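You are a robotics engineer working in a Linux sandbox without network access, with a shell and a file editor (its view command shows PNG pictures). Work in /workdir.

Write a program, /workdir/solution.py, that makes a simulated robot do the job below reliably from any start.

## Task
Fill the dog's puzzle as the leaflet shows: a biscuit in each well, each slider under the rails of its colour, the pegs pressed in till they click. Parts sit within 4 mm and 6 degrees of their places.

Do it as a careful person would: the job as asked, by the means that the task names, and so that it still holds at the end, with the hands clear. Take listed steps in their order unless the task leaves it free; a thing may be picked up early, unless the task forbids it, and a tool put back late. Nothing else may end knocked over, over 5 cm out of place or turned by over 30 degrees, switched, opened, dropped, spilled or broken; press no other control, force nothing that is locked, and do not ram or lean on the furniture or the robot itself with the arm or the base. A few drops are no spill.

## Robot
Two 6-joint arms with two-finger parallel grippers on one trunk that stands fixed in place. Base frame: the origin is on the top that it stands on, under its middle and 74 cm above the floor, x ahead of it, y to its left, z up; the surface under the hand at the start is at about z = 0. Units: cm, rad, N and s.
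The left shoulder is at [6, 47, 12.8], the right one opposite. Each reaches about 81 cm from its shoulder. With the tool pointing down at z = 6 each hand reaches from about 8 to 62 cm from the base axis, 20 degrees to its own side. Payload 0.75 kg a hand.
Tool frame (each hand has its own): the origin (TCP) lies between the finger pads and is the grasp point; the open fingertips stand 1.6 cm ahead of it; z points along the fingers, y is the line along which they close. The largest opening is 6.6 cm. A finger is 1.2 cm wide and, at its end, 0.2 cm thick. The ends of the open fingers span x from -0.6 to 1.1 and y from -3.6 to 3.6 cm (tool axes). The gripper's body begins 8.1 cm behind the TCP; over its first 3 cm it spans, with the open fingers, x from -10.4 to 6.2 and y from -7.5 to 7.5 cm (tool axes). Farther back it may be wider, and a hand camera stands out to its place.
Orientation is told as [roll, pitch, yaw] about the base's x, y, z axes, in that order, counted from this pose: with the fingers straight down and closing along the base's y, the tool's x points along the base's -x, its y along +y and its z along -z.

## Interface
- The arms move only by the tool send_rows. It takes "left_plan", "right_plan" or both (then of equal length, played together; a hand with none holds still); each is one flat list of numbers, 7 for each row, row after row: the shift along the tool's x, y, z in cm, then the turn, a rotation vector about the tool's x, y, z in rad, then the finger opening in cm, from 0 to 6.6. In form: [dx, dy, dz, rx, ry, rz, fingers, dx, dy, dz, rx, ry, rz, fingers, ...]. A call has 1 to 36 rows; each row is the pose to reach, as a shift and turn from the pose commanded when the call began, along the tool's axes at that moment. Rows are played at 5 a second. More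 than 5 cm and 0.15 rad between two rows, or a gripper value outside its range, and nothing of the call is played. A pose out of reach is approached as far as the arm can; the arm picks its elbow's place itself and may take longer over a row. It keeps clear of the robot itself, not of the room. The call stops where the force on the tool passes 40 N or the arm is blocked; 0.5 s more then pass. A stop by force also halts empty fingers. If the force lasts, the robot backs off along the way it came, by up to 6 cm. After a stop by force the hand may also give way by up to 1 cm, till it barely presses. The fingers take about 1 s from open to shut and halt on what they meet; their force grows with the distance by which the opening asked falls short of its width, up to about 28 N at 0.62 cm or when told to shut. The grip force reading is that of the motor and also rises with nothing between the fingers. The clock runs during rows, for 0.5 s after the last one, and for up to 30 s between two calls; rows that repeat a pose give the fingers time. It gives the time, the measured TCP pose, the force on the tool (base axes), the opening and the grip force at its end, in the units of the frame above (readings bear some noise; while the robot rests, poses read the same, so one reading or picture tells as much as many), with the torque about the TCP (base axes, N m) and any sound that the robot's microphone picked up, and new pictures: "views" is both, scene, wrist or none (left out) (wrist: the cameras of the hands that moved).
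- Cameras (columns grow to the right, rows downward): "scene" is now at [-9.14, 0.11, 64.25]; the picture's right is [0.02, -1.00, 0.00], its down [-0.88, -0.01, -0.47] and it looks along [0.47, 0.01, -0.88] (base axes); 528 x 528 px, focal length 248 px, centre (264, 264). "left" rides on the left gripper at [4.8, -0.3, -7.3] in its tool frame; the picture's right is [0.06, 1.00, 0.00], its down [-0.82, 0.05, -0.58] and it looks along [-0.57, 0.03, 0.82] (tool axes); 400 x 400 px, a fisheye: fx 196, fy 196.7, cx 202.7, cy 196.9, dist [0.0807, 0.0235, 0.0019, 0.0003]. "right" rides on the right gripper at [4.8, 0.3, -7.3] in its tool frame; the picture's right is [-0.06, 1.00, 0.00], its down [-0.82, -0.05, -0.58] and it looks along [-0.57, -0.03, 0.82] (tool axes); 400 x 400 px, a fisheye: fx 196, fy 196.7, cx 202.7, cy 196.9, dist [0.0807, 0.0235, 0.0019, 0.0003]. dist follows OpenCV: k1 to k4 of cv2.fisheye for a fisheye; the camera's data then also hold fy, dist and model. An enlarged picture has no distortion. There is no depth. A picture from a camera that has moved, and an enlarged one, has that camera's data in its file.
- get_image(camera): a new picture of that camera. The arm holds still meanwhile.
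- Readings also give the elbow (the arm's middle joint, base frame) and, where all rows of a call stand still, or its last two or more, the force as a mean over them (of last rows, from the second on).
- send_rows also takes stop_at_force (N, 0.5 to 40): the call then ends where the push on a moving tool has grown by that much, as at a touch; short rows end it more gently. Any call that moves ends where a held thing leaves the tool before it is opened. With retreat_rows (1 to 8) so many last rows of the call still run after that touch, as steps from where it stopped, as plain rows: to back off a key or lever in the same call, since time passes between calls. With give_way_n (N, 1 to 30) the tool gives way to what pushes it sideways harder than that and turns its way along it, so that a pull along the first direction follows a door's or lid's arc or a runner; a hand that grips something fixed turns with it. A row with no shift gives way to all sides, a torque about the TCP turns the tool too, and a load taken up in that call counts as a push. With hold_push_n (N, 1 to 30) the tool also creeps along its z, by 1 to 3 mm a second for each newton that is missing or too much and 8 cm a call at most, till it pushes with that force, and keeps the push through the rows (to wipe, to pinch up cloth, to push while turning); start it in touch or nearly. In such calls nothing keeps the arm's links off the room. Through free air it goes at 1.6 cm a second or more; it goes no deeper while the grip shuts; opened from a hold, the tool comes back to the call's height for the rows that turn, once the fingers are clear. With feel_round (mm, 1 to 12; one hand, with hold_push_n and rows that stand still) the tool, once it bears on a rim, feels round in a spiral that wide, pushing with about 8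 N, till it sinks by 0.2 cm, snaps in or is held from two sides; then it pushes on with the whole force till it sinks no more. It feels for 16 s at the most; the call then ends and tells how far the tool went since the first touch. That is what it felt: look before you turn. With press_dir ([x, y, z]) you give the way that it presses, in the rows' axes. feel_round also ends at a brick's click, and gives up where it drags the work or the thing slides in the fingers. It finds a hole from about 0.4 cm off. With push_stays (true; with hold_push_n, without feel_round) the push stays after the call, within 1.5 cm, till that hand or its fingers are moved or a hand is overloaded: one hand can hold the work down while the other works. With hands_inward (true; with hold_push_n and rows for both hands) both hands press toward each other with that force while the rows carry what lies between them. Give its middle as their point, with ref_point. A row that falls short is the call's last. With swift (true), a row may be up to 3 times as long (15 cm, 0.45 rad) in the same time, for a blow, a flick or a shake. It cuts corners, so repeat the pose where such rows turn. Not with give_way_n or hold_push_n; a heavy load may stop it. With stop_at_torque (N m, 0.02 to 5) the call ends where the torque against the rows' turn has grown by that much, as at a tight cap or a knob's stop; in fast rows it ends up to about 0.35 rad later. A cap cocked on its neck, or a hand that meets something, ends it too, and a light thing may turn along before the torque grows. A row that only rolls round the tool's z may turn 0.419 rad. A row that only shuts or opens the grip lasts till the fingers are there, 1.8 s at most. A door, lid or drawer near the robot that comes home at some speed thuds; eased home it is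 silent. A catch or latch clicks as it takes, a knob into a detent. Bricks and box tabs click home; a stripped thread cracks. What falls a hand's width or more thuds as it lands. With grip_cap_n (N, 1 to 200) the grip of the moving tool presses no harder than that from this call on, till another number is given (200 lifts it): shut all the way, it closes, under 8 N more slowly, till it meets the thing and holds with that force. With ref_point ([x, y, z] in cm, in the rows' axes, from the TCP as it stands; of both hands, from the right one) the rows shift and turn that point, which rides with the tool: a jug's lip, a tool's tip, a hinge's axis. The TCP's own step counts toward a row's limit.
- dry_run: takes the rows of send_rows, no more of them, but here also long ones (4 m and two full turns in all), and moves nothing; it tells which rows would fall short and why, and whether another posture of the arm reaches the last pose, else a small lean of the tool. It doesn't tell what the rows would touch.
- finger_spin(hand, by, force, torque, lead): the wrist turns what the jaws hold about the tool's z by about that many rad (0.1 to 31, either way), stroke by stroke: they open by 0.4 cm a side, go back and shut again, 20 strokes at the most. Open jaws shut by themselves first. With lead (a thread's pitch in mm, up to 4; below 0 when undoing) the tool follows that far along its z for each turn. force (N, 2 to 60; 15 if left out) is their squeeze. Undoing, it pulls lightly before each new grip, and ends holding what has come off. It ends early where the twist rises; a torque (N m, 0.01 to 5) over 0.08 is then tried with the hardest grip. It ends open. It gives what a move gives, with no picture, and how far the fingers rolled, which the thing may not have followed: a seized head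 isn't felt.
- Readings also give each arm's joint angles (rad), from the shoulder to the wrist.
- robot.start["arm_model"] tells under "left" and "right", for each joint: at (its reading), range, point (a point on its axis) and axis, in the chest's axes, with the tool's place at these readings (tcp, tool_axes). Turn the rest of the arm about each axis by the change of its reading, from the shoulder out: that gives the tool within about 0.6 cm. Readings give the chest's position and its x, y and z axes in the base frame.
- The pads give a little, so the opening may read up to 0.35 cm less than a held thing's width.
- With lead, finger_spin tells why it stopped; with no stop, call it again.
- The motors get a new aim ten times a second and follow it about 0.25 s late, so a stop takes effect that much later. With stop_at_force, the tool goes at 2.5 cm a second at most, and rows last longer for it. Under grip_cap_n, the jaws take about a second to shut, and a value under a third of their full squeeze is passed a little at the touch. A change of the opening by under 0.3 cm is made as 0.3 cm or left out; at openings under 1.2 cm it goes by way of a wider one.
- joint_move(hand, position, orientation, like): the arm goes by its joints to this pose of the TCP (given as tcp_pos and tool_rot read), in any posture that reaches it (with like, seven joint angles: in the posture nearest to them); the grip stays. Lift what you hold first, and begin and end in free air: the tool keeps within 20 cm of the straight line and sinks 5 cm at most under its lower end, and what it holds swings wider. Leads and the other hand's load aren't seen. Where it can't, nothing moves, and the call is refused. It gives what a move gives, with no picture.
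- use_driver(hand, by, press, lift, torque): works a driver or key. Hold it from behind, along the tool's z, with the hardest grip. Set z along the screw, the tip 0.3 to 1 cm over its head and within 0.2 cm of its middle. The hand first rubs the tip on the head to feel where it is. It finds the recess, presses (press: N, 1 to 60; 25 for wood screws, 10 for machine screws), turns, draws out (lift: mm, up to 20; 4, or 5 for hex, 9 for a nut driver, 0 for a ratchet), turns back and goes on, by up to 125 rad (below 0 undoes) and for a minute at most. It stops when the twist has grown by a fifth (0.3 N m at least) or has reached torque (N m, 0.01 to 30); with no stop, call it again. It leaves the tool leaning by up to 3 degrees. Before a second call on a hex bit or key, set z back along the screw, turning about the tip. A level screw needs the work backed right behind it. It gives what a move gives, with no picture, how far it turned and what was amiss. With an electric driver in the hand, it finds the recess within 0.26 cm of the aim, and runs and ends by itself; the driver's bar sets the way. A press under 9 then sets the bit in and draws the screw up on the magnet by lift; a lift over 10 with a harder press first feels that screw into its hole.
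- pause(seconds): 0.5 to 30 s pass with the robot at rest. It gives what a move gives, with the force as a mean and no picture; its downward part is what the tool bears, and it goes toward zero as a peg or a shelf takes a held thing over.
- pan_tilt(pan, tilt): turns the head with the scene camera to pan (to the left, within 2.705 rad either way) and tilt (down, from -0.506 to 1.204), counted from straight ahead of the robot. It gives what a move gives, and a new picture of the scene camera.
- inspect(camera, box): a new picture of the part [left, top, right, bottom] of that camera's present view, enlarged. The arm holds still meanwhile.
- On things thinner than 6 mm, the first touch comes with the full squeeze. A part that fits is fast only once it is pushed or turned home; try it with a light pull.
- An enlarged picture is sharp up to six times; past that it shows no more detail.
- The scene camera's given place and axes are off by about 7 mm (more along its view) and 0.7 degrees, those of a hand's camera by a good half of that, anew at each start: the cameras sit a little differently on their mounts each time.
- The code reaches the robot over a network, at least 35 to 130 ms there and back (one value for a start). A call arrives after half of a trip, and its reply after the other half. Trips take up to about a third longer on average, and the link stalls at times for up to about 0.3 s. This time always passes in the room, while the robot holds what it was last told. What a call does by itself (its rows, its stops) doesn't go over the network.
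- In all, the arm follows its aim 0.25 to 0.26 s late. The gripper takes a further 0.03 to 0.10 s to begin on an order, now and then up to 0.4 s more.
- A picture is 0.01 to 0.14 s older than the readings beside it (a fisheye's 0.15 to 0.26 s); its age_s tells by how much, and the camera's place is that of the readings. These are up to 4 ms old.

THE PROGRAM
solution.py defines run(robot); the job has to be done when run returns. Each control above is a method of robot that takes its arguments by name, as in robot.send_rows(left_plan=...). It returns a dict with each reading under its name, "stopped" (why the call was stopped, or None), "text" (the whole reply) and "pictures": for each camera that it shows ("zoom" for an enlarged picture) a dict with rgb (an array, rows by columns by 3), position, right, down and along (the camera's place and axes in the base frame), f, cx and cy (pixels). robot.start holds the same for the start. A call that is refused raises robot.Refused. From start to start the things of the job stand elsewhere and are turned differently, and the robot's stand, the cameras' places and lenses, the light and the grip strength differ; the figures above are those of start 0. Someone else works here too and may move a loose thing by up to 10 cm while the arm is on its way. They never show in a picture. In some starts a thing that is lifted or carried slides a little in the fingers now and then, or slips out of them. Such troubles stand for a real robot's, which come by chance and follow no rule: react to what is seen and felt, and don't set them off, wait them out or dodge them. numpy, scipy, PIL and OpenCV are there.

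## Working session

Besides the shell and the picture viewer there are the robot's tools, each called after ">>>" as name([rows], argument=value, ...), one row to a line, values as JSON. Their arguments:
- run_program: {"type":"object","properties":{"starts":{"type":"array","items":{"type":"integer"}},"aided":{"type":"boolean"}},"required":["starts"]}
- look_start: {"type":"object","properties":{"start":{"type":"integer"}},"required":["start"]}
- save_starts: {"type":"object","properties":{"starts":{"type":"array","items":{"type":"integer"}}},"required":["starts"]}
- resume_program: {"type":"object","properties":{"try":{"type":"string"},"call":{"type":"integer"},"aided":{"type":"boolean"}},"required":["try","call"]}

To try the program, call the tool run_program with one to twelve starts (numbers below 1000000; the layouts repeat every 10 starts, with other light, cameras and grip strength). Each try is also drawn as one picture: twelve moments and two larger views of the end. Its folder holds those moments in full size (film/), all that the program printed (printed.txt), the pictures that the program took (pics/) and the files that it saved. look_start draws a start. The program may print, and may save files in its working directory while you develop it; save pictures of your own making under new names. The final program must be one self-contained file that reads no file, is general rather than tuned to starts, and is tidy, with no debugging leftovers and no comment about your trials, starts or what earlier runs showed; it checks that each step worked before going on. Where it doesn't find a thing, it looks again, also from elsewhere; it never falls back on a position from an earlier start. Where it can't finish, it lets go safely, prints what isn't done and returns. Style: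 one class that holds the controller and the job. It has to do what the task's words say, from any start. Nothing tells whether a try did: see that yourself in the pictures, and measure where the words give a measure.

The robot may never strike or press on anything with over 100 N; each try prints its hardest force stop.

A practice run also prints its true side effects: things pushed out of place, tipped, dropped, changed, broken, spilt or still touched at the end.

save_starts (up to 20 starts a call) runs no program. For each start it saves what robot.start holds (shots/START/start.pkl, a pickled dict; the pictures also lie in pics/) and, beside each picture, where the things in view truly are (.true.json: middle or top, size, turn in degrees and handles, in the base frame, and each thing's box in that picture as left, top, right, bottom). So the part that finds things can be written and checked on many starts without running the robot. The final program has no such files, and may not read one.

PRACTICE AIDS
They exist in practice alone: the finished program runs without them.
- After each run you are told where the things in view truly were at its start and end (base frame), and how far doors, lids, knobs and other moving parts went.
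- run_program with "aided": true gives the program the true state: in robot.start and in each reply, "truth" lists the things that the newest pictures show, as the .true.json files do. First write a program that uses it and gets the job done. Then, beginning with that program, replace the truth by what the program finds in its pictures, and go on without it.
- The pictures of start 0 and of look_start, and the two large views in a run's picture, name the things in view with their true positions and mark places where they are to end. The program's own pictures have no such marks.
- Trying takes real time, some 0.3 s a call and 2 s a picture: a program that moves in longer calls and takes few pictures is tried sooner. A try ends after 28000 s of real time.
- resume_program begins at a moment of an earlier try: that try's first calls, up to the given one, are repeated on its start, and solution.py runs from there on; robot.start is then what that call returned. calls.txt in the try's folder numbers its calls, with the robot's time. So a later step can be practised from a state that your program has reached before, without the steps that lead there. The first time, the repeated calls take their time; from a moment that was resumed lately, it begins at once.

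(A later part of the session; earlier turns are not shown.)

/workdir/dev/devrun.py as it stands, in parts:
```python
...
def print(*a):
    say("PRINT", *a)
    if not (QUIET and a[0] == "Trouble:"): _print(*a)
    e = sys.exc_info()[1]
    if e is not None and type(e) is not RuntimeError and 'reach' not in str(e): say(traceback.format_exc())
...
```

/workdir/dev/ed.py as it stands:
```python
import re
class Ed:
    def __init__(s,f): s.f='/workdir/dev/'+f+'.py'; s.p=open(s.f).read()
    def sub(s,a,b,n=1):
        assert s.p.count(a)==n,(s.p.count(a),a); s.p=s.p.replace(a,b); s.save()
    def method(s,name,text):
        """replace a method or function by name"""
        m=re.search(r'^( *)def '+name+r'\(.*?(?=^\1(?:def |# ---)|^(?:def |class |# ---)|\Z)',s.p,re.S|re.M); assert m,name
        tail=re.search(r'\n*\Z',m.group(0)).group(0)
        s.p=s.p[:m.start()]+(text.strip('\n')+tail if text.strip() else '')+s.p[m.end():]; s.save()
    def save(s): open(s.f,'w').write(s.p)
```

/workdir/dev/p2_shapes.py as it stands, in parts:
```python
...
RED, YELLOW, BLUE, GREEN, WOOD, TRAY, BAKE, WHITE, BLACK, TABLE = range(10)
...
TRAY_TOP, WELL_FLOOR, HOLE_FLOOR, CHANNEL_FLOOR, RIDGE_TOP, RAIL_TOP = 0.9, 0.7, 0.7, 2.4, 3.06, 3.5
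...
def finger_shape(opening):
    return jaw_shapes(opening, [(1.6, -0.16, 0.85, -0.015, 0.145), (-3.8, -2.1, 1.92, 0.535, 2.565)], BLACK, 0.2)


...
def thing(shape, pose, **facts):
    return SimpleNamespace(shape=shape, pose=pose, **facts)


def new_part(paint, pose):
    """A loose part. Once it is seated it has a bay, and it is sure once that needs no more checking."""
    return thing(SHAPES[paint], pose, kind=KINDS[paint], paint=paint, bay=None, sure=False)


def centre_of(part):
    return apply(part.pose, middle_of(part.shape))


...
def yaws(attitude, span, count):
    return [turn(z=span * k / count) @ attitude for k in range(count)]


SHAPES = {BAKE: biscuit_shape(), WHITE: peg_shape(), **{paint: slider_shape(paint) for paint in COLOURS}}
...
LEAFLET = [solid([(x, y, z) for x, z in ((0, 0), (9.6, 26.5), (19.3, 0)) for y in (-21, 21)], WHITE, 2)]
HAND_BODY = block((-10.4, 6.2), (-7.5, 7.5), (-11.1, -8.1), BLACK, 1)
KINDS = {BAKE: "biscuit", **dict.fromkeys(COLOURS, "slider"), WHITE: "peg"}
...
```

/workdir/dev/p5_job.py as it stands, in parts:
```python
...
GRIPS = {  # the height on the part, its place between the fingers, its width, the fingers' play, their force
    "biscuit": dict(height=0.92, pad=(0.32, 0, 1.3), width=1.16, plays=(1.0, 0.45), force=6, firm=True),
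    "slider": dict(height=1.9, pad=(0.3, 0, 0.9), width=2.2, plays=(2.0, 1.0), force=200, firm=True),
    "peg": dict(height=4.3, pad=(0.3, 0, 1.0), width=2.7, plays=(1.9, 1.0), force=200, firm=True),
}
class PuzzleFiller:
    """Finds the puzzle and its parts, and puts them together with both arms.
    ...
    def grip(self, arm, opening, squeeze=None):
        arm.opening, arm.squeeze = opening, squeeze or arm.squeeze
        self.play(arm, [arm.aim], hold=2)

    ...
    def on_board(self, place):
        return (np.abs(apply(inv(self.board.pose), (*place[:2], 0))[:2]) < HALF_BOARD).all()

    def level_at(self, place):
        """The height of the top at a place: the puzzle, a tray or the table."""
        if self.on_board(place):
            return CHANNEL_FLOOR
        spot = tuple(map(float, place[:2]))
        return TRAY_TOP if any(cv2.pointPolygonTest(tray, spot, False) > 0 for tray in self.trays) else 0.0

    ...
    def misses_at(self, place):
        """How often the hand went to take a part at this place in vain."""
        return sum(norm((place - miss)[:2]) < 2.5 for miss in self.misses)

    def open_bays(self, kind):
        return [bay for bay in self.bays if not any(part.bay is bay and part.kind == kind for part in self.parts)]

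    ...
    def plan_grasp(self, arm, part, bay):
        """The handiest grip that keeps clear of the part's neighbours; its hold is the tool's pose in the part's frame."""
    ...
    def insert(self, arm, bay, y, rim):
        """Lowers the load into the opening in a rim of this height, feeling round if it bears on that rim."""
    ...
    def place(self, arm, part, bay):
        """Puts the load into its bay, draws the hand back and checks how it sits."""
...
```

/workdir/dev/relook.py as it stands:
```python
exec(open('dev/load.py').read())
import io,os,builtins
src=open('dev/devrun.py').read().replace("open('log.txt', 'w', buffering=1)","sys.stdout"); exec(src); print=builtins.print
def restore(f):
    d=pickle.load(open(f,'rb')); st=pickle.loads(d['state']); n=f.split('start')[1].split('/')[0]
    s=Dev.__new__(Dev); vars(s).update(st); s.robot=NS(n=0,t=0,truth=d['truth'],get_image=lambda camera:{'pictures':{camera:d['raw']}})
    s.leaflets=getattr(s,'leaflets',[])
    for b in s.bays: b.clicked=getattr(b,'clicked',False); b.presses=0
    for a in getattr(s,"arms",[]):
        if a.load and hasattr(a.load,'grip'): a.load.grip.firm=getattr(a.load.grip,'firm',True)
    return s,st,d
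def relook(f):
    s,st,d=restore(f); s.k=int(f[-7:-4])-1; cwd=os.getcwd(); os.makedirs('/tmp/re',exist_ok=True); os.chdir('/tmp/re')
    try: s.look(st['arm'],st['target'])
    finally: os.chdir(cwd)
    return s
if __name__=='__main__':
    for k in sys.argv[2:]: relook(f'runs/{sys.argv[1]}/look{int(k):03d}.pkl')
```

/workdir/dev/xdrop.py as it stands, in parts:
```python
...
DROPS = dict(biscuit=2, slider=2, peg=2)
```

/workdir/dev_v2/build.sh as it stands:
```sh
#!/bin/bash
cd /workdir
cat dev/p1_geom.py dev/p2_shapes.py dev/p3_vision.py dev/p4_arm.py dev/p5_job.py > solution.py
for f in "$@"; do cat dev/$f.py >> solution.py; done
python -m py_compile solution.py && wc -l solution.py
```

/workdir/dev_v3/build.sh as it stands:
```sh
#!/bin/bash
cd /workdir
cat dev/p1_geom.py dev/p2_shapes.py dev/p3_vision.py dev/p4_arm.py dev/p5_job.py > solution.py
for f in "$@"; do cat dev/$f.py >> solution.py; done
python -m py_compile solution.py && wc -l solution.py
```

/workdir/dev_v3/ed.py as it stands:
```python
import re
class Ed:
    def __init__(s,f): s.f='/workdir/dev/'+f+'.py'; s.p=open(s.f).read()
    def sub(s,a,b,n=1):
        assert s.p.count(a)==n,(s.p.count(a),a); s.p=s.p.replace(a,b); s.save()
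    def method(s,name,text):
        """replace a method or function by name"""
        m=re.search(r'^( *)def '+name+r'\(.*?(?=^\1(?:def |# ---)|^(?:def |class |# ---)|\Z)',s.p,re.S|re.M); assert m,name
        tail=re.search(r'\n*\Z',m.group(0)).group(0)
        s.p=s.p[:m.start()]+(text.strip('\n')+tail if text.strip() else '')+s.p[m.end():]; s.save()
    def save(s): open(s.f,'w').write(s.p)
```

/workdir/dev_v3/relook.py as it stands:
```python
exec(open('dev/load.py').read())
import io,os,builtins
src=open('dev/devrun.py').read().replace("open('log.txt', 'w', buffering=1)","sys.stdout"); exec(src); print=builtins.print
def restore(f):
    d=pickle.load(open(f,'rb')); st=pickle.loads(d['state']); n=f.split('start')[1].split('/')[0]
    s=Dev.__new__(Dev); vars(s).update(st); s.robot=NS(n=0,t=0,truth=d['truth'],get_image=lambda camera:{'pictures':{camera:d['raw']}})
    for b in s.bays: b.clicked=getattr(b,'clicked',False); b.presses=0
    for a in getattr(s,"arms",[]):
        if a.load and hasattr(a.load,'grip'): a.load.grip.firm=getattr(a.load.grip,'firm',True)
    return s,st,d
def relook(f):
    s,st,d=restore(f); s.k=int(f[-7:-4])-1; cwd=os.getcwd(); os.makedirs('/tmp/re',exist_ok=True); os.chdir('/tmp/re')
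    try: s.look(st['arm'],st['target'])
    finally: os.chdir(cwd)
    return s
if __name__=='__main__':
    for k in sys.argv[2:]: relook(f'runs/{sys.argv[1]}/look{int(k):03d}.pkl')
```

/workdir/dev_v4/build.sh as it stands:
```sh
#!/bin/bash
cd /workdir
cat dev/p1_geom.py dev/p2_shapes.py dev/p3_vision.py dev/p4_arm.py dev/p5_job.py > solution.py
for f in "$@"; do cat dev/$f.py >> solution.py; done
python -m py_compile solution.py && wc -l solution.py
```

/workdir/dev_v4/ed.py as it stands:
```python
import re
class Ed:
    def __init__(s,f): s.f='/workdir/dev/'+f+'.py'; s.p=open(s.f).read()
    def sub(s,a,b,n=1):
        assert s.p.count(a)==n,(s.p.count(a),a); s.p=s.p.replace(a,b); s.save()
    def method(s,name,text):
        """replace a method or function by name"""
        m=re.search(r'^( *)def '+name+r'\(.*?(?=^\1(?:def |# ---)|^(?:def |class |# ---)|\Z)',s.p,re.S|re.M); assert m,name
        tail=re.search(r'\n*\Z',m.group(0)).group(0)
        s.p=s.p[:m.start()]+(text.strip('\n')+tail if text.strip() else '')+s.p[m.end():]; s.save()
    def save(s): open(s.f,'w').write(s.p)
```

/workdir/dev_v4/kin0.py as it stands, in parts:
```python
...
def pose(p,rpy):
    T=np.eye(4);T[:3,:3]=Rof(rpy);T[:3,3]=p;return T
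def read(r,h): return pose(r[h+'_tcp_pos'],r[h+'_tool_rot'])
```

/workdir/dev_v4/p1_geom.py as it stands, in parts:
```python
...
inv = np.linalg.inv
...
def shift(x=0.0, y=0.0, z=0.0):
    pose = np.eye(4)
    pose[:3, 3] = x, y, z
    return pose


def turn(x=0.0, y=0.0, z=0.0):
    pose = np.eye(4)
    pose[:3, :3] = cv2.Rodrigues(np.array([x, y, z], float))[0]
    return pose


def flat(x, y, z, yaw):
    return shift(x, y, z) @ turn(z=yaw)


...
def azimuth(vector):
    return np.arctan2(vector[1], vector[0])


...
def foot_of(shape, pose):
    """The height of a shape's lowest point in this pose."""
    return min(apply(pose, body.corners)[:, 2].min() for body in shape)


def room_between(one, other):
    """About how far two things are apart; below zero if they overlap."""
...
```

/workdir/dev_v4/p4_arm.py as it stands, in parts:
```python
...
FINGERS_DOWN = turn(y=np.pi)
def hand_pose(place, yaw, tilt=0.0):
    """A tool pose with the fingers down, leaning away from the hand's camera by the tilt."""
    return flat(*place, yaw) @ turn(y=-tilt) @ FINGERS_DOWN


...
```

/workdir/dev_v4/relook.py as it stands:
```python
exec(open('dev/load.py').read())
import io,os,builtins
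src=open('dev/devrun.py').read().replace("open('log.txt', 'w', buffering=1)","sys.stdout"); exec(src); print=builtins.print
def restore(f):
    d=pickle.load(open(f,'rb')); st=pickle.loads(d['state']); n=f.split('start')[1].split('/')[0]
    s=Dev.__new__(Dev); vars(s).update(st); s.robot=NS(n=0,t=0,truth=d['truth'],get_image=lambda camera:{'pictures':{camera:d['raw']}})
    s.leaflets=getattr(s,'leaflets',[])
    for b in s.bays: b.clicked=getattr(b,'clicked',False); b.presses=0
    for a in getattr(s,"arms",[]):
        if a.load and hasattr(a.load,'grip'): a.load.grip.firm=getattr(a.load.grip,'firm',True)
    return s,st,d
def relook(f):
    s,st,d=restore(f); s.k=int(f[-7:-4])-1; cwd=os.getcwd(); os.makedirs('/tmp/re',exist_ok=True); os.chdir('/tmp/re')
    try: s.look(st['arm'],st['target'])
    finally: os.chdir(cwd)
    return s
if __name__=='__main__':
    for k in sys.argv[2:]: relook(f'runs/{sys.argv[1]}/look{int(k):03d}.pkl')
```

```bash
cd /workdir && cat > dev/xcover.py <<'EOF'
exec(open('dev/relook.py').read().split("if __name__")[0])
s,st,d=restore('runs/025_start2/view081.pkl'); s.clears_body=lambda arm,pose:True; s.misses=[]; s.grasps=[]
s.parts=[p for p in s.parts if p.bay]
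paint=WHITE if sys.argv[1]=='peg' else GREEN; kind=KINDS[paint]
for x in (52,46,40,32,20,8,0,-6):
    row=''
    for y in (48,36,24,12,2,-10,-22,-36,-48):
        n=m=0
        if np.hypot(x,y)<9 or s.on_board(np.array([x,y])): row+='    - '; continue
        for att in ATTITUDES[kind][1][::3]:
            p=new_part(paint,shift(x,y,s.level_at(np.array([x,y]))-foot_of(SHAPES[paint],att))@att); arm=s.arms[0 if y>0 else 1]
            try:
                g=PuzzleFiller.plan_grasp(s,arm,p,s.bays[0]); n+=1
                up=inv(g.hold)[:3,2]; m+= -0.6<np.arctan2(-up[0],-up[2])<1.35
            except RuntimeError: pass
        row+=f'  {n}/{m} '
    print(f'{x:3d}',row)
EOF
time python dev/xcover.py peg
cat > /tmp/e.py <<'EOF'
import sys; sys.path.insert(0,'/workdir/dev')
from ed import Ed
e=Ed('p5_job')
e.sub('''            return [(azimuth(part.pose[:3, 2]), tilt, 0, False, 2 * abs(tilt + 0.35)) for tilt in (-0.35, -0.25, -0.45)]
''','''            yaw = azimuth(part.pose[:3, 2])
            righting = [(yaw, tilt, 0, False, 2 * abs(tilt + 0.35)) for tilt in (-0.35, -0.25, -0.45)]
            carrying = product((yaw, yaw + np.pi), (0, 0.2, 0.4, 0.6, -0.2, -0.4, -0.6), (0, 0.35, -0.35))
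            return righting + [(*way, False, 3 + abs(way[1]) + 2 * abs(way[2])) for way in carrying]
''')
e.sub('''        lean = np.clip(np.arctan2(-up[0], -up[2]), -0.4, 1.2 if part.kind == "peg" else 0.85)
        attitude = hand_pose((0, 0, 0), -0.3 * arm.sign, lean)
''','''        lean = np.arctan2(-up[0], -up[2])
        if part.kind == "peg" and not -0.6 < lean < 1.35:  # it is laid down instead, to be taken anew
            lean -= np.copysign(PEG_LEAN, lean)
        attitude = hand_pose((0, 0, 0), -0.3 * arm.sign, np.clip(lean, -0.4, 1.2 if part.kind == "peg" else 0.85))
''')
e.sub('''            point[2] = max(point[2], WELL_FLOOR + 1.15) + 0.6 * (self.misses_at(point) % 2 == 0)
''','''            point[2] = max(point[2], WELL_FLOOR + 1.15) + 0.6 * (self.misses_at(point) % 2 == 0)
''')
e.sub('''            grip.height, grip.width = 0.3, 5.96 if abs(part.pose[2, 0]) < abs(part.pose[2, 1]) else 4.58
''','''            grip.height, grip.width = 0.3, 5.96 if abs(part.pose[2, 0]) < abs(part.pose[2, 1]) else 4.58
        elif part.kind == "slider" and self.misses_at(centre_of(part)) % 2 == 0:  # a second try, farther from the plate
            grip.height, grip.plays = grip.height + 0.45, grip.plays[::-1]
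''') if False else None
e.sub('''            grip.height, grip.width = 0.3, 5.96 if abs(part.pose[2, 0]) < abs(part.pose[2, 1]) else 4.58
''','''            grip.height, grip.width = 0.3, 5.96 if abs(part.pose[2, 0]) < abs(part.pose[2, 1]) else 4.58
        elif part.kind == "slider" and again:
            grip.height += 0.45
''')
e.sub('''        grip = SimpleNamespace(**GRIPS[part.kind])
        if is_toppled''','''        grip = SimpleNamespace(**GRIPS[part.kind])
        again = self.misses_at(centre_of(part)) in (2, 4, 6)  # every other try takes it higher up
        if is_toppled''')
e.sub("+ 0.6 * (self.misses_at(point) % 2 == 0)","+ 0.6 * again")
e.sub("ROUNDS = 20","ROUNDS = 25")
e.sub("searches == 2","searches == 3")
e=Ed('p2_shapes')
e.sub('''ATTITUDES = {''','''PEG_LEAN = 1.44  # of a peg that lies on its side
ATTITUDES = {''')
e.sub("turn(y=1.44)","turn(y=PEG_LEAN)")
EOF
python /tmp/e.py; time python dev/xcover.py peg
```

```text
 52   4/4   7/7   6/6   5/5   3/3   2/2   0/0   0/0   0/0 
 46   5/5   8/8   8/8   5/5   5/5   4/4   2/2   3/3   3/3 
 40   5/5   8/8   8/8   7/7   5/5   5/5   5/5   5/5   5/5 
 32   5/5   8/8   8/8     -     -     -   6/6   6/6   6/6 
 20   4/4   8/8   8/8     -     -     -   8/8   8/8   8/8 
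  8   5/5   8/8   8/8   8/8     -   8/8   8/8   7/7   8/8 
  0   4/4   7/7   8/8   8/8     -   8/8   8/8   7/7   8/8 
 -6   4/4   8/8   8/8   8/8     -   8/8   8/8   6/6   8/8 
 52   8/4   8/7   8/6   8/5   7/3   8/2   1/1   1/1   0/0 
 46   8/5   8/8   8/8   8/5   8/4   8/4   4/4   3/3   3/3 
 40   8/5   8/8   8/8   8/5   8/2   8/4   8/4   8/5   8/5 
 32   8/5   8/8   8/8     -     -     -   8/6   8/6   8/6 
 20   8/4   8/8   8/8     -     -     -   8/8   8/8   8/7 
  8   8/5   8/8   8/7   8/8     -   8/8   8/8   8/7   8/8 
  0   8/4   8/7   8/8   8/8     -   8/8   8/8   8/6   8/8 
 -6   8/4   8/8   8/8   8/8     -   8/8   8/8   8/6   8/8 
real	0m25.279s
user	0m24.711s
sys	0m0.566s

real	1m25.173s
user	1m24.477s
sys	0m0.507s
```

```bash
cd /workdir && cat > /tmp/e.py <<'EOF'
import sys; sys.path.insert(0,'/workdir/dev')
from ed import Ed
e=Ed('p5_job')
e.sub('''            carrying = product((yaw, yaw + np.pi), (0, 0.2, 0.4, 0.6, -0.2, -0.4, -0.6), (0, 0.35, -0.35))
            return righting + [(*way, False, 3 + abs(way[1]) + 2 * abs(way[2])) for way in carrying]
''','''            carrying = product((yaw, yaw + np.pi), np.linspace(-0.6, 0.6, 7))
            return righting + [(yaw, tilt, 0, False, 3 + abs(tilt)) for yaw, tilt in carrying]
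''')
e.sub("-8 < place[0] < 52","-8 < place[0] < 56")
e=Ed('xdrop')
e.sub('''    plan_of = None
''','''    def open_bays(s, kind): return super().open_bays(kind) if kind in DROPS else []
''')
e.sub("s.rng.choice(5, n, replace=False)","s.rng.choice(n + 3, n, replace=False)")
e.sub("DROPS = dict(biscuit=2, slider=2, peg=2)","DROPS = dict(peg=7)")
EOF
python /tmp/e.py; python dev/xcover.py peg; dev/build.sh devrun xdrop
```

```text
 52   8/4   8/7   8/6   8/5   5/3   6/2   1/1   0/0   0/0 
 46   8/5   8/8   8/8   8/5   8/4   8/4   4/3   3/3   3/3 
 40   8/5   8/8   8/8   8/6   8/2   8/4   8/5   8/5   8/5 
 32   8/5   8/8   8/8     -     -     -   8/6   8/6   8/6 
 20   8/4   8/8   8/8     -     -     -   8/8   8/8   8/7 
  8   8/5   8/8   8/7   8/8     -   8/8   8/8   8/7   8/8 
  0   8/4   8/7   8/8   8/8     -   8/8   8/8   8/6   8/8 
 -6   8/4   8/8   8/8   8/8     -   8/8   8/8   8/6   8/8 
1653 solution.py
```

>>> run_program(starts=[2,4,7,9,3,6], aided=true)

```text
start 2: the program ran to its end; ended at 730 s after 481 calls; force stops 0; side effects: none; picture: runs/026_start2/film.png
truly, at the start (base frame, cm): dog puzzle board middle [25.5, 0.5, 1.7], turned -96.0 degrees; bone biscuit middle [20.1, -19.9, 1.6], turned -2.0 degrees; red slider middle [20.0, 21.9, 2.4], turned -90.0 degrees; bone biscuit middle [19.5, -24.7, 1.6], turned -12.0 degrees; yellow slider middle [20.0, 31.5, 2.4], turned -90.0 degrees; bone biscuit middle [19.0, -29.6, 1.6], turned -2.0 degrees; blue slider middle [29.0, 21.9, 2.4], turned -90.0 degrees; bone biscuit middle [18.4, -34.5, 1.6], turned -12.0 degrees; green slider middle [29.0, 31.5, 2.4], turned -90.0 degrees; locking peg middle [27.5, -24.0, 3.5], turned -97.0 degrees; locking peg middle [26.5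, -32.0, 3.5], turned -97.0 degrees; locking peg middle [33.9, -24.8, 3.5], turned -97.0 degrees; locking peg middle [33.0, -32.7, 3.5], turned -97.0 degrees; biscuit board middle [26.0, -27.9, 1.1], turned -97.0 degrees; slider board middle [24.5, 26.7, 0.5], turned -90.0 degrees; leaflet middle [52.8, -39.2, 13.3], turned -88.0 degrees
truly, at the end (base frame, cm): dog puzzle board middle [25.5, 0.5, 1.7], turned -96.0 degrees; bone biscuit middle [19.7, -20.0, 1.6], turned -4.0 degrees; red slider middle [20.0, 21.9, 2.4], turned -90.0 degrees; bone biscuit middle [19.5, -24.8, 1.6], turned -12.0 degrees; yellow slider middle [20.0, 31.5, 2.4], turned -90.0 degrees; bone biscuit middle [18.9, -29.6, 1.6], turned -2.0 degrees; blue slider middle [29.0, 21.9, 2.4], turned -90.0 degrees; bone biscuit middle [18.3, -34.5, 1.6], turned -12.0 degrees; green slider middle [29.0, 31.5, 2.4], turned -90.0 degrees; locking peg middle [22.3, 8.6, 3.3], turned 163.0 degrees; locking peg middle [28.6, -7.6, 3.3], turned -49.0 degrees; locking peg middle [30.2, 7.8, 3.3], turned -52.0 degrees; locking peg middle [20.7, -6.8, 3.3], turned 37.0 degrees; biscuit board middle [26.0, -27.9, 1.1], turned -97.0 degrees; leaflet middle [52.8, -39.2, 13.3], turned -88.0 degrees; slider board middle [24.5, 26.7, 0.5], turned -90.0 degrees
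The puzzle is filled.

start 4: the program ran to its end; ended at 1148 s after 778 calls; force stops 0; side effects: none; picture: runs/026_start4/film.png
truly, at the start (base frame, cm): dog puzzle board middle [25.3, -0.1, 1.7], turned -95.0 degrees; bone biscuit middle [21.3, -20.1, 1.6], turned -1.0 degrees; red slider middle [20.0, 21.9, 2.4], turned -90.0 degrees; bone biscuit middle [20.7, -25.0, 1.6], turned -11.0 degrees; yellow slider middle [20.0, 31.5, 2.4], turned -90.0 degrees; bone biscuit middle [20.2, -29.9, 1.6], turned -1.0 degrees; blue slider middle [29.0, 21.9, 2.4], turned -90.0 degrees; bone biscuit middle [19.7, -34.7, 1.6], turned -11.0 degrees; green slider middle [29.0, 31.5, 2.4], turned -90.0 degrees; locking peg middle [28.7, -24.2, 3.5], turned -96.0 degrees; locking peg middle [27.8, -32.2, 3.5], turned -96.0 degrees; locking peg middle [35.1, -24.9, 3.5], turned -96.0 degrees; locking peg middle [34.3, -32.9, 3.5], turned -96.0 degrees; slider board middle [24.5, 26.7, 0.5], turned -90.0 degrees; biscuit board middle [27.2, -28.1, 1.1], turned -96.0 degrees; leaflet middle [52.9, -39.1, 13.3], turned -97.0 degrees
truly, at the end (base frame, cm): dog puzzle board middle [25.3, -0.1, 1.7], turned -95.0 degrees; bone biscuit middle [21.3, -20.1, 1.6], turned -1.0 degrees; red slider middle [20.0, 21.9, 2.4], turned -90.0 degrees; bone biscuit middle [20.7, -25.0, 1.6], turned -11.0 degrees; yellow slider middle [20.0, 31.5, 2.4], turned -90.0 degrees; bone biscuit middle [20.3, -29.9, 1.6], turned -1.0 degrees; blue slider middle [29.0, 21.9, 2.4], turned -90.0 degrees; bone biscuit middle [19.7, -34.7, 1.6], turned -11.0 degrees; green slider middle [29.0, 31.5, 2.4], turned -90.0 degrees; locking peg middle [29.9, 7.3, 3.3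], turned -56.0 degrees; locking peg middle [10.9, -35.9, 1.2], turned -146.0 degrees; locking peg middle [21.9, 7.9, 3.3], turned -41.0 degrees; locking peg middle [28.6, -8.1, 3.3], turned -37.0 degrees; biscuit board middle [27.2, -28.1, 1.1], turned -96.0 degrees; leaflet middle [52.9, -39.1, 13.3], turned -97.0 degrees; slider board middle [24.5, 26.7, 0.5], turned -90.0 degrees
Not done: 0 of the biscuits.
Not done: 0 of the sliders.
Not done: 1 of the pegs.

start 7: the program ran to its end; ended at 698 s after 458 calls; force stops 0; side effects: none; picture: runs/026_start7/film.png
truly, at the start (base frame, cm): dog puzzle board middle [25.2, 1.7, 1.7], turned -90.0 degrees; bone biscuit middle [20.7, -18.9, 1.6], turned 0.0 degrees; red slider middle [20.0, 21.9, 2.4], turned -90.0 degrees; bone biscuit middle [20.3, -23.7, 1.6], turned -10.0 degrees; yellow slider middle [20.0, 31.5, 2.4], turned -90.0 degrees; bone biscuit middle [19.8, -28.6, 1.6], turned 0.0 degrees; blue slider middle [29.0, 21.9, 2.4], turned -90.0 degrees; bone biscuit middle [19.4, -33.5, 1.6], turned -10.0 degrees; green slider middle [29.0, 31.5, 2.4], turned -90.0 degrees; locking peg middle [28.2, -22.8, 3.5], turned -95.0 degrees; locking peg middle [27.4, -30.8, 3.5], turned -95.0 degrees; locking peg middle [34.6, -23.4, 3.5], turned -95.0 degrees; locking peg middle [33.9, -31.4, 3.5], turned -95.0 degrees; biscuit board middle [26.8, -26.7, 1.1], turned -95.0 degrees; leaflet middle [51.4, -39.6, 13.3], turned -93.0 degrees; slider board middle [24.5, 26.7, 0.5], turned -90.0 degrees
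truly, at the end (base frame, cm): dog puzzle board middle [25.2, 1.6, 1.7], turned -90.0 degrees; bone biscuit middle [20.7, -18.9, 1.6], turned 0.0 degrees; red slider middle [19.9, 21.5, 2.4], turned -90.0 degrees; bone biscuit middle [20.3, -23.7, 1.6], turned -10.0 degrees; yellow slider middle [20.0, 31.5, 2.4], turned -90.0 degrees; bone biscuit middle [19.8, -28.6, 1.6], turned 0.0 degrees; blue slider middle [29.0, 21.9, 2.4], turned -90.0 degrees; bone biscuit middle [19.4, -33.5, 1.6], turned -10.0 degrees; green slider middle [29.0, 31.5, 2.4], turned -90.0 degrees; locking peg middle [29.1, 9.4, 3.3], turned 35.0 degrees; locking peg middle [29.2, -6.1, 3.3], turned -42.0 degrees; locking peg middle [21.2, 9.4, 3.4], turned -159.0 degrees; locking peg middle [21.2, -6.1, 3.3], turned -79.0 degrees; leaflet middle [51.4, -39.6, 13.3], turned -93.0 degrees; biscuit board middle [26.8, -26.7, 1.1], turned -95.0 degrees; slider board middle [24.5, 26.7, 0.5], turned -90.0 degrees
The puzzle is filled.

start 9: the program ran to its end; ended at 615 s after 443 calls; force stops 0; side effects: none; picture: runs/026_start9/film.png
truly, at the start (base frame, cm): dog puzzle board middle [22.7, -5.4, 1.7], turned -94.0 degrees; bone biscuit middle [19.9, -24.9, 1.6], turned 5.0 degrees; red slider middle [20.0, 16.9, 2.4], turned -90.0 degrees; bone biscuit middle [19.9, -29.8, 1.6], turned -5.0 degrees; yellow slider middle [20.0, 26.5, 2.4], turned -90.0 degrees; bone biscuit middle [19.9, -34.7, 1.6], turned 5.0 degrees; blue slider middle [29.0, 16.9, 2.4], turned -90.0 degrees; bone biscuit middle [19.9, -39.6, 1.6], turned -5.0 degrees; green slider middle [29.0, 26.5, 2.4], turned -90.0 degrees; locking peg middle [27.7, -28.2, 3.5], turned -90.0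 degrees; locking peg middle [27.7, -36.2, 3.5], turned -90.0 degrees; locking peg middle [34.2, -28.2, 3.5], turned -90.0 degrees; locking peg middle [34.2, -36.2, 3.5], turned -90.0 degrees; leaflet middle [53.4, -42.6, 13.3], turned -93.0 degrees; slider board middle [24.5, 21.7, 0.5], turned -90.0 degrees; biscuit board middle [26.7, -32.2, 1.1], turned -90.0 degrees
truly, at the end (base frame, cm): dog puzzle board middle [22.7, -5.4, 1.7], turned -94.0 degrees; bone biscuit middle [19.9, -24.9, 1.6], turned 5.0 degrees; red slider middle [20.1, 16.4, 2.4], turned -90.0 degrees; bone biscuit middle [19.9, -29.8, 1.6], turned -5.0 degrees; yellow slider middle [19.8, 26.1, 2.4], turned -90.0 degrees; bone biscuit middle [19.9, -34.7, 1.6], turned 5.0 degrees; blue slider middle [28.9, 16.6, 2.4], turned -90.0 degrees; bone biscuit middle [19.9, -39.6, 1.6], turned -5.0 degrees; green slider middle [28.8, 26.2, 2.4], turned -90.0 degrees; locking peg middle [27.2, 2.0, 3.3], turned -43.0 degrees; locking peg middle [19.3, 2.6, 3.3], turned -171.0 degrees; locking peg middle [41.7, -30.0, 1.2], turned -49.0 degrees; locking peg middle [26.0, -13.4, 3.3], turned -12.0 degrees; biscuit board middle [26.7, -32.2, 1.1], turned -90.0 degrees; leaflet middle [53.5, -42.7, 13.3], turned -93.0 degrees; slider board middle [24.3, 21.3, 0.5], turned -90.0 degrees
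Not done: 0 of the biscuits.
Not done: 0 of the sliders.
Not done: 1 of the pegs.

start 3: the program ran to its end; ended at 668 s after 418 calls; force stops 0; side effects: none; picture: runs/026_start3/film.png
truly, at the start (base frame, cm): dog puzzle board middle [15.8, -1.0, 1.7], turned -88.0 degrees; bone biscuit middle [15.6, -20.2, 1.6], turned 5.0 degrees; red slider middle [15.0, 21.9, 2.4], turned -90.0 degrees; bone biscuit middle [15.6, -25.1, 1.6], turned -5.0 degrees; yellow slider middle [15.0, 31.5, 2.4], turned -90.0 degrees; bone biscuit middle [15.6, -30.0, 1.6], turned 5.0 degrees; blue slider middle [24.0, 21.9, 2.4], turned -90.0 degrees; bone biscuit middle [15.7, -34.9, 1.6], turned -5.0 degrees; green slider middle [24.0, 31.5, 2.4], turned -90.0 degrees; locking peg middle [23.4, -23.4, 3.5], turned -90.0 degrees; locking peg middle [23.4, -31.4, 3.5], turned -90.0 degrees; locking peg middle [29.9, -23.4, 3.5], turned -90.0 degrees; locking peg middle [29.9, -31.4, 3.5], turned -90.0 degrees; leaflet middle [45.2, -37.5, 13.3], turned -90.0 degrees; biscuit board middle [22.4, -27.4, 1.1], turned -90.0 degrees; slider board middle [19.5, 26.7, 0.5], turned -90.0 degrees
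truly, at the end (base frame, cm): dog puzzle board middle [15.8, -1.0, 1.7], turned -88.0 degrees; bone biscuit middle [15.5, -20.2, 1.6], turned 5.0 degrees; red slider middle [15.0, 21.9, 2.4], turned -90.0 degrees; bone biscuit middle [15.4, -25.2, 1.6], turned -5.0 degrees; yellow slider middle [15.0, 31.5, 2.4], turned -90.0 degrees; bone biscuit middle [15.4, -30.1, 1.6], turned 5.0 degrees; blue slider middle [24.0, 21.9, 2.4], turned -90.0 degrees; bone biscuit middle [15.4, -35.0, 1.6], turned -5.0 degrees; green slider middle [24.0, 31.5, 2.4], turned -90.0 degrees; locking peg middle [19.6, 6.8, 3.3], turned 59.0 degrees; locking peg middle [20.1, -8.5, 3.3], turned -34.0 degrees; locking peg middle [11.6, 6.6, 3.3], turned 148.0 degrees; locking peg middle [12.1, -8.8, 3.3], turned 151.0 degrees; leaflet middle [45.9, -36.1, 13.3], turned -93.0 degrees; biscuit board middle [22.2, -27.6, 1.1], turned -90.0 degrees; slider board middle [19.5, 26.7, 0.5], turned -90.0 degrees
The puzzle is filled.

start 6: the program ran to its end; ended at 1054 s after 687 calls; force stops 0; side effects: none; picture: runs/026_start6/film.png
truly, at the start (base frame, cm): dog puzzle board middle [20.2, -0.2, 1.7], turned -81.0 degrees; bone biscuit middle [20.9, -20.0, 1.6], turned -3.0 degrees; red slider middle [20.0, 21.9, 2.4], turned -90.0 degrees; bone biscuit middle [20.3, -24.9, 1.6], turned -13.0 degrees; yellow slider middle [20.0, 31.5, 2.4], turned -90.0 degrees; bone biscuit middle [19.6, -29.7, 1.6], turned -3.0 degrees; blue slider middle [29.0, 21.9, 2.4], turned -90.0 degrees; bone biscuit middle [18.9, -34.6, 1.6], turned -13.0 degrees; green slider middle [29.0, 31.5, 2.4], turned -90.0 degrees; locking peg middle [28.2, -24.4, 3.5], turned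 -98.0 degrees; locking peg middle [27.1, -32.3, 3.5], turned -98.0 degrees; locking peg middle [34.7, -25.2, 3.5], turned -98.0 degrees; locking peg middle [33.6, -33.2, 3.5], turned -98.0 degrees; leaflet middle [55.8, -39.5, 13.3], turned -88.0 degrees; slider board middle [24.5, 26.7, 0.5], turned -90.0 degrees; biscuit board middle [26.7, -28.2, 1.1], turned -98.0 degrees
truly, at the end (base frame, cm): dog puzzle board middle [20.0, -0.3, 1.7], turned -80.0 degrees; bone biscuit middle [21.6, -20.6, 1.6], turned 13.0 degrees; red slider middle [20.0, 21.9, 2.4], turned -90.0 degrees; bone biscuit middle [20.6, -24.9, 1.6], turned -12.0 degrees; yellow slider middle [20.0, 31.5, 2.4], turned -90.0 degrees; bone biscuit middle [20.0, -29.8, 1.6], turned -2.0 degrees; blue slider middle [29.0, 21.9, 2.4], turned -90.0 degrees; bone biscuit middle [19.4, -34.7, 1.6], turned -12.0 degrees; green slider middle [29.0, 31.5, 2.4], turned -90.0 degrees; locking peg middle [22.6, 8.0, 3.3], turned -45.0 degrees; locking peg middle [24.9, -4.8, 3.0], turned 36.0 degrees; locking peg middle [22.6, 4.2, 3.3], turned 137.0 degrees; locking peg middle [14.8, 6.6, 3.4], turned -39.0 degrees; biscuit board middle [27.0, -28.2, 1.1], turned -97.0 degrees; slider board middle [24.5, 26.7, 0.5], turned -90.0 degrees; leaflet middle [55.8, -39.5, 13.3], turned -88.0 degrees
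Not done: 0 of the biscuits.
Not done: 0 of the sliders.
Not done: 2 of the pegs.
```

```bash
cd /workdir && cat > dev/story.sh <<'EOF'
#!/bin/bash
# one-line story of runs
for r in "$@"; do echo "## $r"; grep -E "^PRINT|== DROP|== put|== pick" runs/$r/log.txt | sed -E 's/PRINT Trouble: (the )?//; s/== DROP.*/D/; s/== pick (\w+) .*(direct|INDIRECT).*/P\2/; s/Pdirect/p/; s/PINDIRECT/I/; s/== put down/put/; s/\w+ slipped out of the fingers/slip/' | cut -c1-60 | tr '\n' ';' | sed 's/D;slip/DROP/g'; echo; done
EOF
chmod +x dev/story.sh; dev/story.sh 026_start{2,4,7,9,3,6}
```

```text
## 026_start2
p;DROP;I;put;p;DROP;p;I;put;p;DROP;I;put;p;p;p;DROP;I;put;p;DROP;I;put;p;DROP;I;put;p;DROP;I;put;p;peg doesn't sit right;p;PRINT The puzzle is filled.;
## 026_start4
p;p;DROP;I;put;I;put;slip;I;put;p;p;DROP;p;DROP;I;put;p;DROP;p;fingers didn't get the peg;p;peg isn't where it was;p;fingers didn't get the peg;p;fingers didn't get the peg;p;p;fingers didn't get the peg;p;peg isn't where it was;no loose peg is to be seen;p;peg isn't where it was;p;fingers didn't get the peg;p;peg isn't where it was;p;fingers didn't get the peg;p;fingers didn't get the peg;p;fingers didn't get the peg;p;peg isn't where it was;p;peg isn't where it was;p;peg isn't where it was;p;fingers didn't get the peg;peg isn't where it was seen;I;put;p;DROP;I;put;p;DROP;PRINT Not done: 0 of the biscuits.;PRINT Not done: 0 of the sliders.;PRINT Not done: 1 of the pegs.;
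## 026_start7
p;DROP;I;put;I;put;p;p;DROP;I;put;p;DROP;I;put;p;DROP;I;put;p;p;p;DROP;p;DROP;I;put;p;DROP;I;put;p;PRINT The puzzle is filled.;
## 026_start9
p;p;DROP;p;DROP;I;put;p;DROP;I;put;p;p;DROP;p;DROP;p;DROP;I;put;I;put;p;no loose peg is to be seen;no loose peg is to be seen;no loose peg is to be seen;PRINT Not done: 0 of the biscuits.;PRINT Not done: 0 of the sliders.;PRINT Not done: 1 of the pegs.;
## 026_start3
p;DROP;I;put;p;DROP;I;put;I;put;p;p;DROP;I;put;p;DROP;I;put;p;p;p;DROP;p;DROP;I;put;p;DROP;I;put;p;PRINT The puzzle is filled.;
## 026_start6
p;p;DROP;peg isn't where it was seen;I;slip;I;peg isn't where it was;p;DROP;I;fingers didn't get the peg;I;fingers didn't get the peg;I;fingers didn't get the peg;p;DROP;I;put;p;DROP;I;put;p;DROP;I;put;p;I;fingers didn't get the peg;I;fingers didn't get the peg;I;fingers didn't get the peg;no loose peg is to be seen;I;peg isn't where it was;I;fingers didn't get the peg;I;fingers didn't get the peg;I;fingers didn't get the peg;I;fingers didn't get the peg;no loose peg is to be seen;I;peg isn't where it was;I;fingers didn't get the peg;I;fingers didn't get the peg;I;fingers didn't get the peg;PRINT Not done: 0 of the biscuits.;PRINT Not done: 0 of the sliders.;PRINT Not done: 2 of the pegs.;
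```

```bash
cd /workdir && n=$(grep -n "didn't get the peg" runs/026_start4/log.txt | head -1 | cut -d: -f1); sed -n "$((n-12)),$((n+45))p" runs/026_start4/log.txt | grep -E "== pick|identify|PRINT|\| peg|grip \[ *0\. " | sed -E 's/corr.*brd//; s/ +/ /g' | cut -c1-190 | head -14; echo;  n=$(grep -n "didn't get the peg" runs/026_start6/log.txt | head -1 | cut -d: -f1); sed -n "$((n-12)),$((n+30))p" runs/026_start6/log.txt | grep -E "== pick|identify|PRINT|\| peg|grip \[ *0\. |settle|move.* to .* [2-4]\.[0-9]*\] off" | sed -E 's/corr.*brd//; s/ lag.*//; s/ +/ /g' | cut -c1-190 | head -18; echo ...; n=$(grep -n "didn't get the peg" runs/026_start6/log.txt | sed -n 4p | cut -d: -f1); sed -n "$((n-12)),$((n+1))p" runs/026_start6/log.txt | grep -E "== pick|identify|PRINT|\| peg|grip \[ *0\. |settle|move.* to .* [2-4]\.[0-9]*\] off" | sed -E 's/corr.*brd//; s/ lag.*//; s/ +/ /g' | cut -c1-190
```

```text
look 42 #258 right 0.72 | peg 0.56 at [-11.36 -10.47 0.06] yaw -85.1 lean [ 0.5 -0. ] | est-true [ 3.82 12.44 0.07] z [0.0, 5.2] tyaw 30 tilt 0
 identify peg 0.56 at [-11.4 -10.46 -0. ] yaw -85.1 lean [2. 0.1] | est-true [ 3.86 12.46 0. ] z [0.0, 5.2] tyaw 30 tilt 0
== pick peg t=372.0 #259 direct z-axis [ 0. 0. -1.] y-axis [-0.98 0.19 -0. ] open 4.60 room 0.63
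look 43 #261 right 0.68 | peg 0.41 at [-11.3 -10.43 0.07] yaw -85.0 lean [2. 0.2] | est-true [ 3.95 12.49 0.08] z [0.0, 5.2] tyaw 30 tilt 0
 grip [ 0. 200.] -> 1.68 26.5
PRINT Trouble: the fingers didn't get the peg
look 45 #272 right 0.82 | peg 0.60 at [-11.12 -10.44 -0.08] yaw -85.1 lean [1. 0.1] | est-true [ 4.09 12.47 -0.07] z [0.0, 5.2] tyaw 30 tilt 0
 identify peg 0.70 at [-11.25 -10.45 -0.27] yaw -85.0 lean [3.7 1.5] | est-true [ 4.08 12.53 -0.27] z [0.0, 5.2] tyaw 30 tilt 0
== pick peg t=393.7 #273 direct z-axis [ 0. 0. -1.] y-axis [-0.77 0.64 -0. ] open 4.60 room 0.36
look 46 #275 right 0.64 | peg 0.34 at [-11.26 -10.44 -0.27] yaw -85.1 lean [3.7 1.5] | est-true [ 4.07 12.54 -0.27] z [0.0, 5.2] tyaw 30 tilt 0
PRINT Trouble: the peg isn't where it was
look 48 #282 right 0.70 | peg 0.66 at [-11.47 -10.33 -0.04] yaw -85.1 lean [ 0. -0.8] | est-true [ 3.69 12.55 -0.03] z [0.0, 5.2] tyaw 30 tilt 0
 identify peg 0.62 at [-11.5 -10.33 0.08] yaw -85.1 lean [ 1.2 -2.5] | est-true [ 3.72 12.47 0.09] z [0.0, 5.2] tyaw 30 tilt 0
== pick peg t=410.7 #283 direct z-axis [-0. 0. -1.] y-axis [-0.95 -0.3 0. ] open 4.60 room 0.72

look 29 #135 right 0.74 | peg 0.36 at [ 3.77 -3.15 3.22] yaw -0.4 lean [ 0.1 -56.8] TOPPLED [ 0. -0.99 0.13] | est-true [-0.1 -0.59 0.66] z [0.0, 5.9] tyaw -72 tilt 121
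 identify peg 0.90 at [ 3.77 -7.43 4.17] yaw -19.7 lean [ 2.8 49.7] TOPPLED [ 0.05 0.87 -0.5 ] | est-true [ 0.04 -0.02 -0.02] z [0.0, 5.9] tyaw -72 tilt 121
== pick peg t=210.1 #137 INDIRECT z-axis [ 0.03 -0.25 -0.97] y-axis [-0.99 -0.12 -0. ] open 3.70 room -0.68
 move #138 r to [ 4.01 -3.17 4.93] off [ 0.1 -0.01 0.24] [-0.3 -0.1 -0. ] F [ 1. 3. 18.]
look 30 #139 right 0.74 | peg 0.82 at [ 3.75 -7.37 4.35] yaw -20.2 lean [ 3.1 48.6] TOPPLED [ 0.05 0.85 -0.53] | est-true [ 0.02 -0.01 0.07] z [0.0, 5.9] tyaw -72 tilt 121
 settle 1 left [-0.08 -0.06 -0.51] [-1.4 0. -0.2]
 move #141 r to [ 4.01 -3.15 2.96] off [0.09 0.05 2.22] [ 1.2 -0.3 0.5] F [-2. -7. 31.]
 settle 1 left [-0.1 -0.08 -2.21] [-1.2 0.3 -0.5]
 grip [ 0. 200.] -> 0.0 25.3
PRINT Trouble: the fingers didn't get the peg
look 34 #157 right 0.75 | peg 0.47 at [ 4.43 -8.54 3.17] yaw 10.3 lean [-8.7 56.1] TOPPLED [-0.15 0.98 0.13] | est-true [-0.02 -0.79 0.61] z [0.0, 5.9] tyaw -72 tilt 122
 identify peg 0.78 at [ 4.11 -7.76 2.65] yaw 2.3 lean [-1.1 56.1] TOPPLED [-0.02 0.98 -0.2 ] | est-true [ 0. -0.02 -0.77] z [0.0, 5.9] tyaw -72 tilt 122
== pick peg t=239.5 #158 INDIRECT z-axis [ 0.07 -0.34 -0.94] y-axis [-0.98 -0.19 0. ] open 3.70 room -0.60
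look 35 #160 right 0.70 | peg 0.62 at [ 3.94 -7.95 2.91] yaw -1.2 lean [ 1.8 56.3] TOPPLED [ 0.03 0.98 -0.19] | est-true [-0.04 -0.2 -0.48] z [0.0, 5.9] tyaw -72 tilt 122
 settle 1 left [ 0.03 -0.03 0.11] [ 0.9 -0. -0.4]
 move #162 r to [ 4.07 -3.12 3.62] off [ 0.01 -0. 1.55] [ 0.3 -0.1 0.6] F [-2. -1. 27.]
 settle 1 left [-0.02 -0.01 -1.54] [-0.3 0.1 -0.6]
 grip [ 0. 200.] -> 0.0 24.6
...
look 78 #390 right 0.69 | peg 0.15 at [ 3.48 -3.86 2.41] yaw 79.7 lean [0. 0.] | est-true [-0.55 1.52 2.02] z [0.0, 6.0] tyaw -71 tilt 124
 identify peg 0.62 at [ 4.55 -8.42 3.76] yaw 79.7 lean [-11.4 55.8] TOPPLED [-0.2 0.97 -0.11] | est-true [ 0. -0.49 0.47] z [0.0, 6.0] tyaw -71 tilt 124
== pick peg t=573.0 #391 INDIRECT z-axis [ 0.13 -0.32 -0.94] y-axis [-0.93 -0.37 0. ] open 3.70 room -0.16
look 79 #393 right 0.69 | peg 0.51 at [ 3.97 -8.34 3.81] yaw 64.0 lean [ 2.5 56.9] TOPPLED [ 0.04 0.99 -0.11] | est-true [ 0.06 -0.36 0.52] z [0.0, 6.0] tyaw -71 tilt 124
 settle 2 left [ 0.03 -0.05 -0.01] [-0.2 0.3 -0.1]
 move #396 r to [ 4.17 -3.44 4.16] off [-0.02 -0.02 1.09] [ 0.4 -0.3 0.5] F [-1. 3. 22.]
 settle 1 left [ 0.01 0.01 -1.09] [-0.4 0.3 -0.5]
 grip [ 0. 200.] -> 0.0 25.4
PRINT Trouble: the fingers didn't get the peg
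```

```bash
cd /workdir && python - <<'EOF'
import cv2,numpy as np
a=[cv2.imread(f) for f in ('runs/026_start4/look042b.jpg','runs/026_start6/look029b.jpg')]
cv2.imwrite('/tmp/a.jpg',np.hstack(a))
EOF
grep -E "^survey" runs/026_start4/log.txt | sed -n 7,9p | cut -c1-250
```

```text
survey 44 #270 board [25.68 -0.13] -4.9 wall 61.0 seated 2 b [ -2.6 -35.    0.9] | b [ -2.4 -25.2   0.9] | b [ -2.5 -30.1   0.9] | b [ -2.3 -20.3   0.9] | s0 [-7.2 21.4  0.9] | s1 [-8.  30.9  0.9] | s2 [ 1.8 22.2  0.9] | s3 [ 1.  31.7  0.9] | p [ 11.
survey 47 #280 board [25.68 -0.13] -4.9 wall 61.0 seated 2 b [ -2.4 -25.2   0.9] | b [ -2.6 -35.    0.9] | b [ -2.5 -30.1   0.9] | b [ -2.3 -20.3   0.9] | s0 [-7.2 21.4  0.9] | s1 [-8.  30.9  0.9] | s2 [ 1.8 22.2  0.9] | s3 [ 1.  31.7  0.9] | p [ 11.
survey 50 #294 board [25.68 -0.13] -4.9 wall 61.0 seated 2 b [ -2.4 -25.2   0.9] | b [ -2.6 -35.    0.9] | b [ -2.3 -20.3   0.9] | b [ -2.5 -30.1   0.9] | s0 [-7.2 21.4  0.9] | s1 [-8.  30.9  0.9] | s2 [ 1.8 22.2  0.9] | s3 [ 1.  31.7  0.9] | p [ 11.
```

View /tmp/a.jpg

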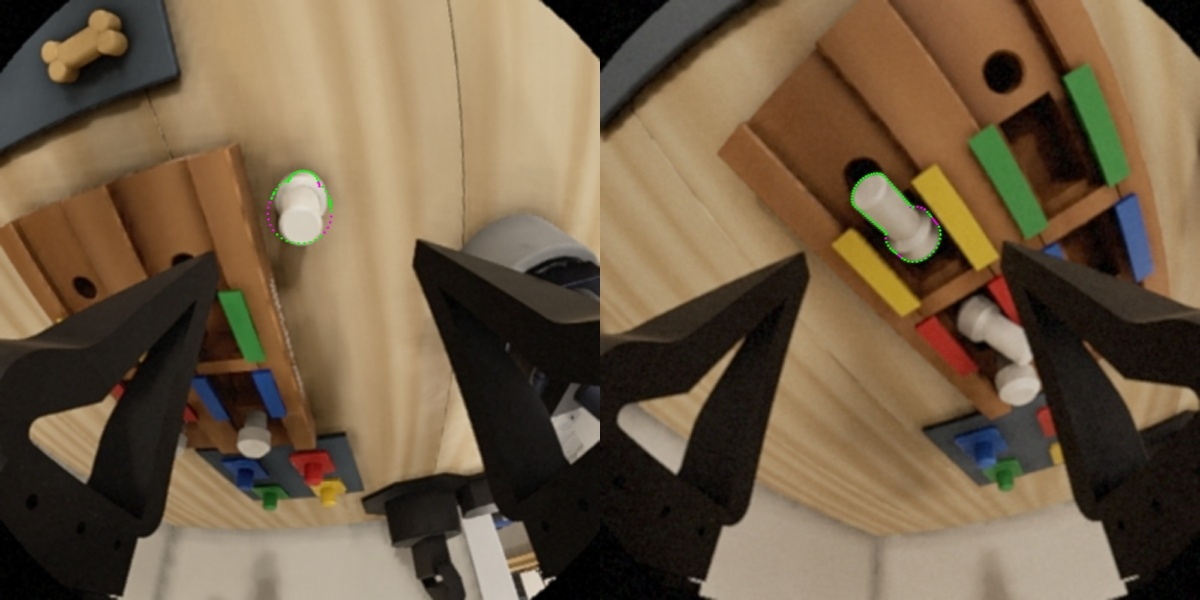

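```bash
cd /workdir && cat > /tmp/e.py <<'EOF'
import sys; sys.path.insert(0,'/workdir/dev')
from ed import Ed
e=Ed('p2_shapes')
e.sub("yaws(turn(y=PEG_LEAN), 2 * np.pi, 24)],","yaws(turn(y=PEG_LEAN), 2 * np.pi, 24), [turn(y=np.pi)]],")
EOF
python /tmp/e.py; cat > dev/xleaf.py <<'EOF'
exec(open('dev/relook.py').read().split("if __name__")[0])
for run in sorted(sum((glob.glob('runs/'+a) for a in sys.argv[1:]),[])):
    try: calls=pickle.load(open(run+'/calls.pkl','rb')); d=pickle.load(open(sorted(glob.glob(run+'/view*.pkl'))[0],'rb'))
    except Exception: continue
    t=[t for t in d['truth'] if 'leaflet' in t['name']]
    if not t: print(run,'no leaflet'); continue
    t=t[0]; leaf=thing(LEAFLET,flat(*t['centre'][:2],0,np.radians(t['yaw']+90))@shift(x=-9.65))
    R=[]
    for n,(name,k,r) in enumerate(calls):
        if name in('send_rows','joint_move') and 'right_tcp_pos' in r:
            p=shift(*r['right_tcp_pos']); p[:3,:3]=Rotation.from_euler('xyz',r['right_tool_rot']).as_matrix()@FINGERS_DOWN[:3,:3]
            if p[0,3]>22 and p[1,3]<-5: R.append((round(room_between(thing([HAND_BODY]+finger_shape(r['right_opening']),p),leaf),1),n+1,p[:3,3].round(0).tolist()))
    print(run[5:],sorted(R)[:int(os.environ.get('N',2))])
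EOF
N=6 python dev/xleaf.py 026_start3; python dev/xleaf.py '025*' '023_start43' '023_start48'
```

```text
026_start3 [(np.float64(-1.6), 34, [39.0, -12.0, 9.0]), (np.float64(-1.1), 291, [30.0, -32.0, 6.0]), (np.float64(-1.1), 292, [30.0, -32.0, 6.0]), (np.float64(-0.7), 285, [30.0, -32.0, 10.0]), (np.float64(-0.5), 155, [30.0, -24.0, 10.0]), (np.float64(-0.5), 293, [30.0, -32.0, 8.0])]
023_start43 [(np.float64(-0.8), 354, [30.0, -24.0, 10.0]), (np.float64(-0.1), 361, [30.0, -24.0, 6.0])]
023_start48 [(np.float64(0.9), 320, [34.0, -31.0, 6.0]), (np.float64(1.0), 319, [34.0, -31.0, 6.0])]
025_start0 [(np.float64(-1.0), 611, [38.0, -16.0, 2.0]), (np.float64(-0.9), 610, [38.0, -16.0, 2.0])]
025_start2 [(np.float64(2.9), 459, [33.0, -32.0, 6.0]), (np.float64(2.9), 460, [33.0, -32.0, 6.0])]
025_start21 [(np.float64(0.7), 632, [34.0, -31.0, 6.0]), (np.float64(0.8), 631, [34.0, -31.0, 6.0])]
025_start25 [(np.float64(3.5), 336, [35.0, -25.0, 6.0]), (np.float64(3.5), 337, [35.0, -25.0, 6.0])]
025_start4 [(np.float64(-3.1), 477, [51.0, -10.0, 12.0]), (np.float64(-2.9), 387, [51.0, -10.0, 12.0])]
025_start53 [(np.float64(-0.7), 400, [30.0, -24.0, 10.0]), (np.float64(0.0), 406, [30.0, -24.0, 6.0])]
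025_start7 [(np.float64(0.4), 463, [34.0, -32.0, 6.0]), (np.float64(0.4), 464, [34.0, -32.0, 6.0])]
025_start8 [(np.float64(0.9), 554, [33.0, -31.0, 6.0]), (np.float64(1.0), 553, [33.0, -31.0, 6.0])]
```

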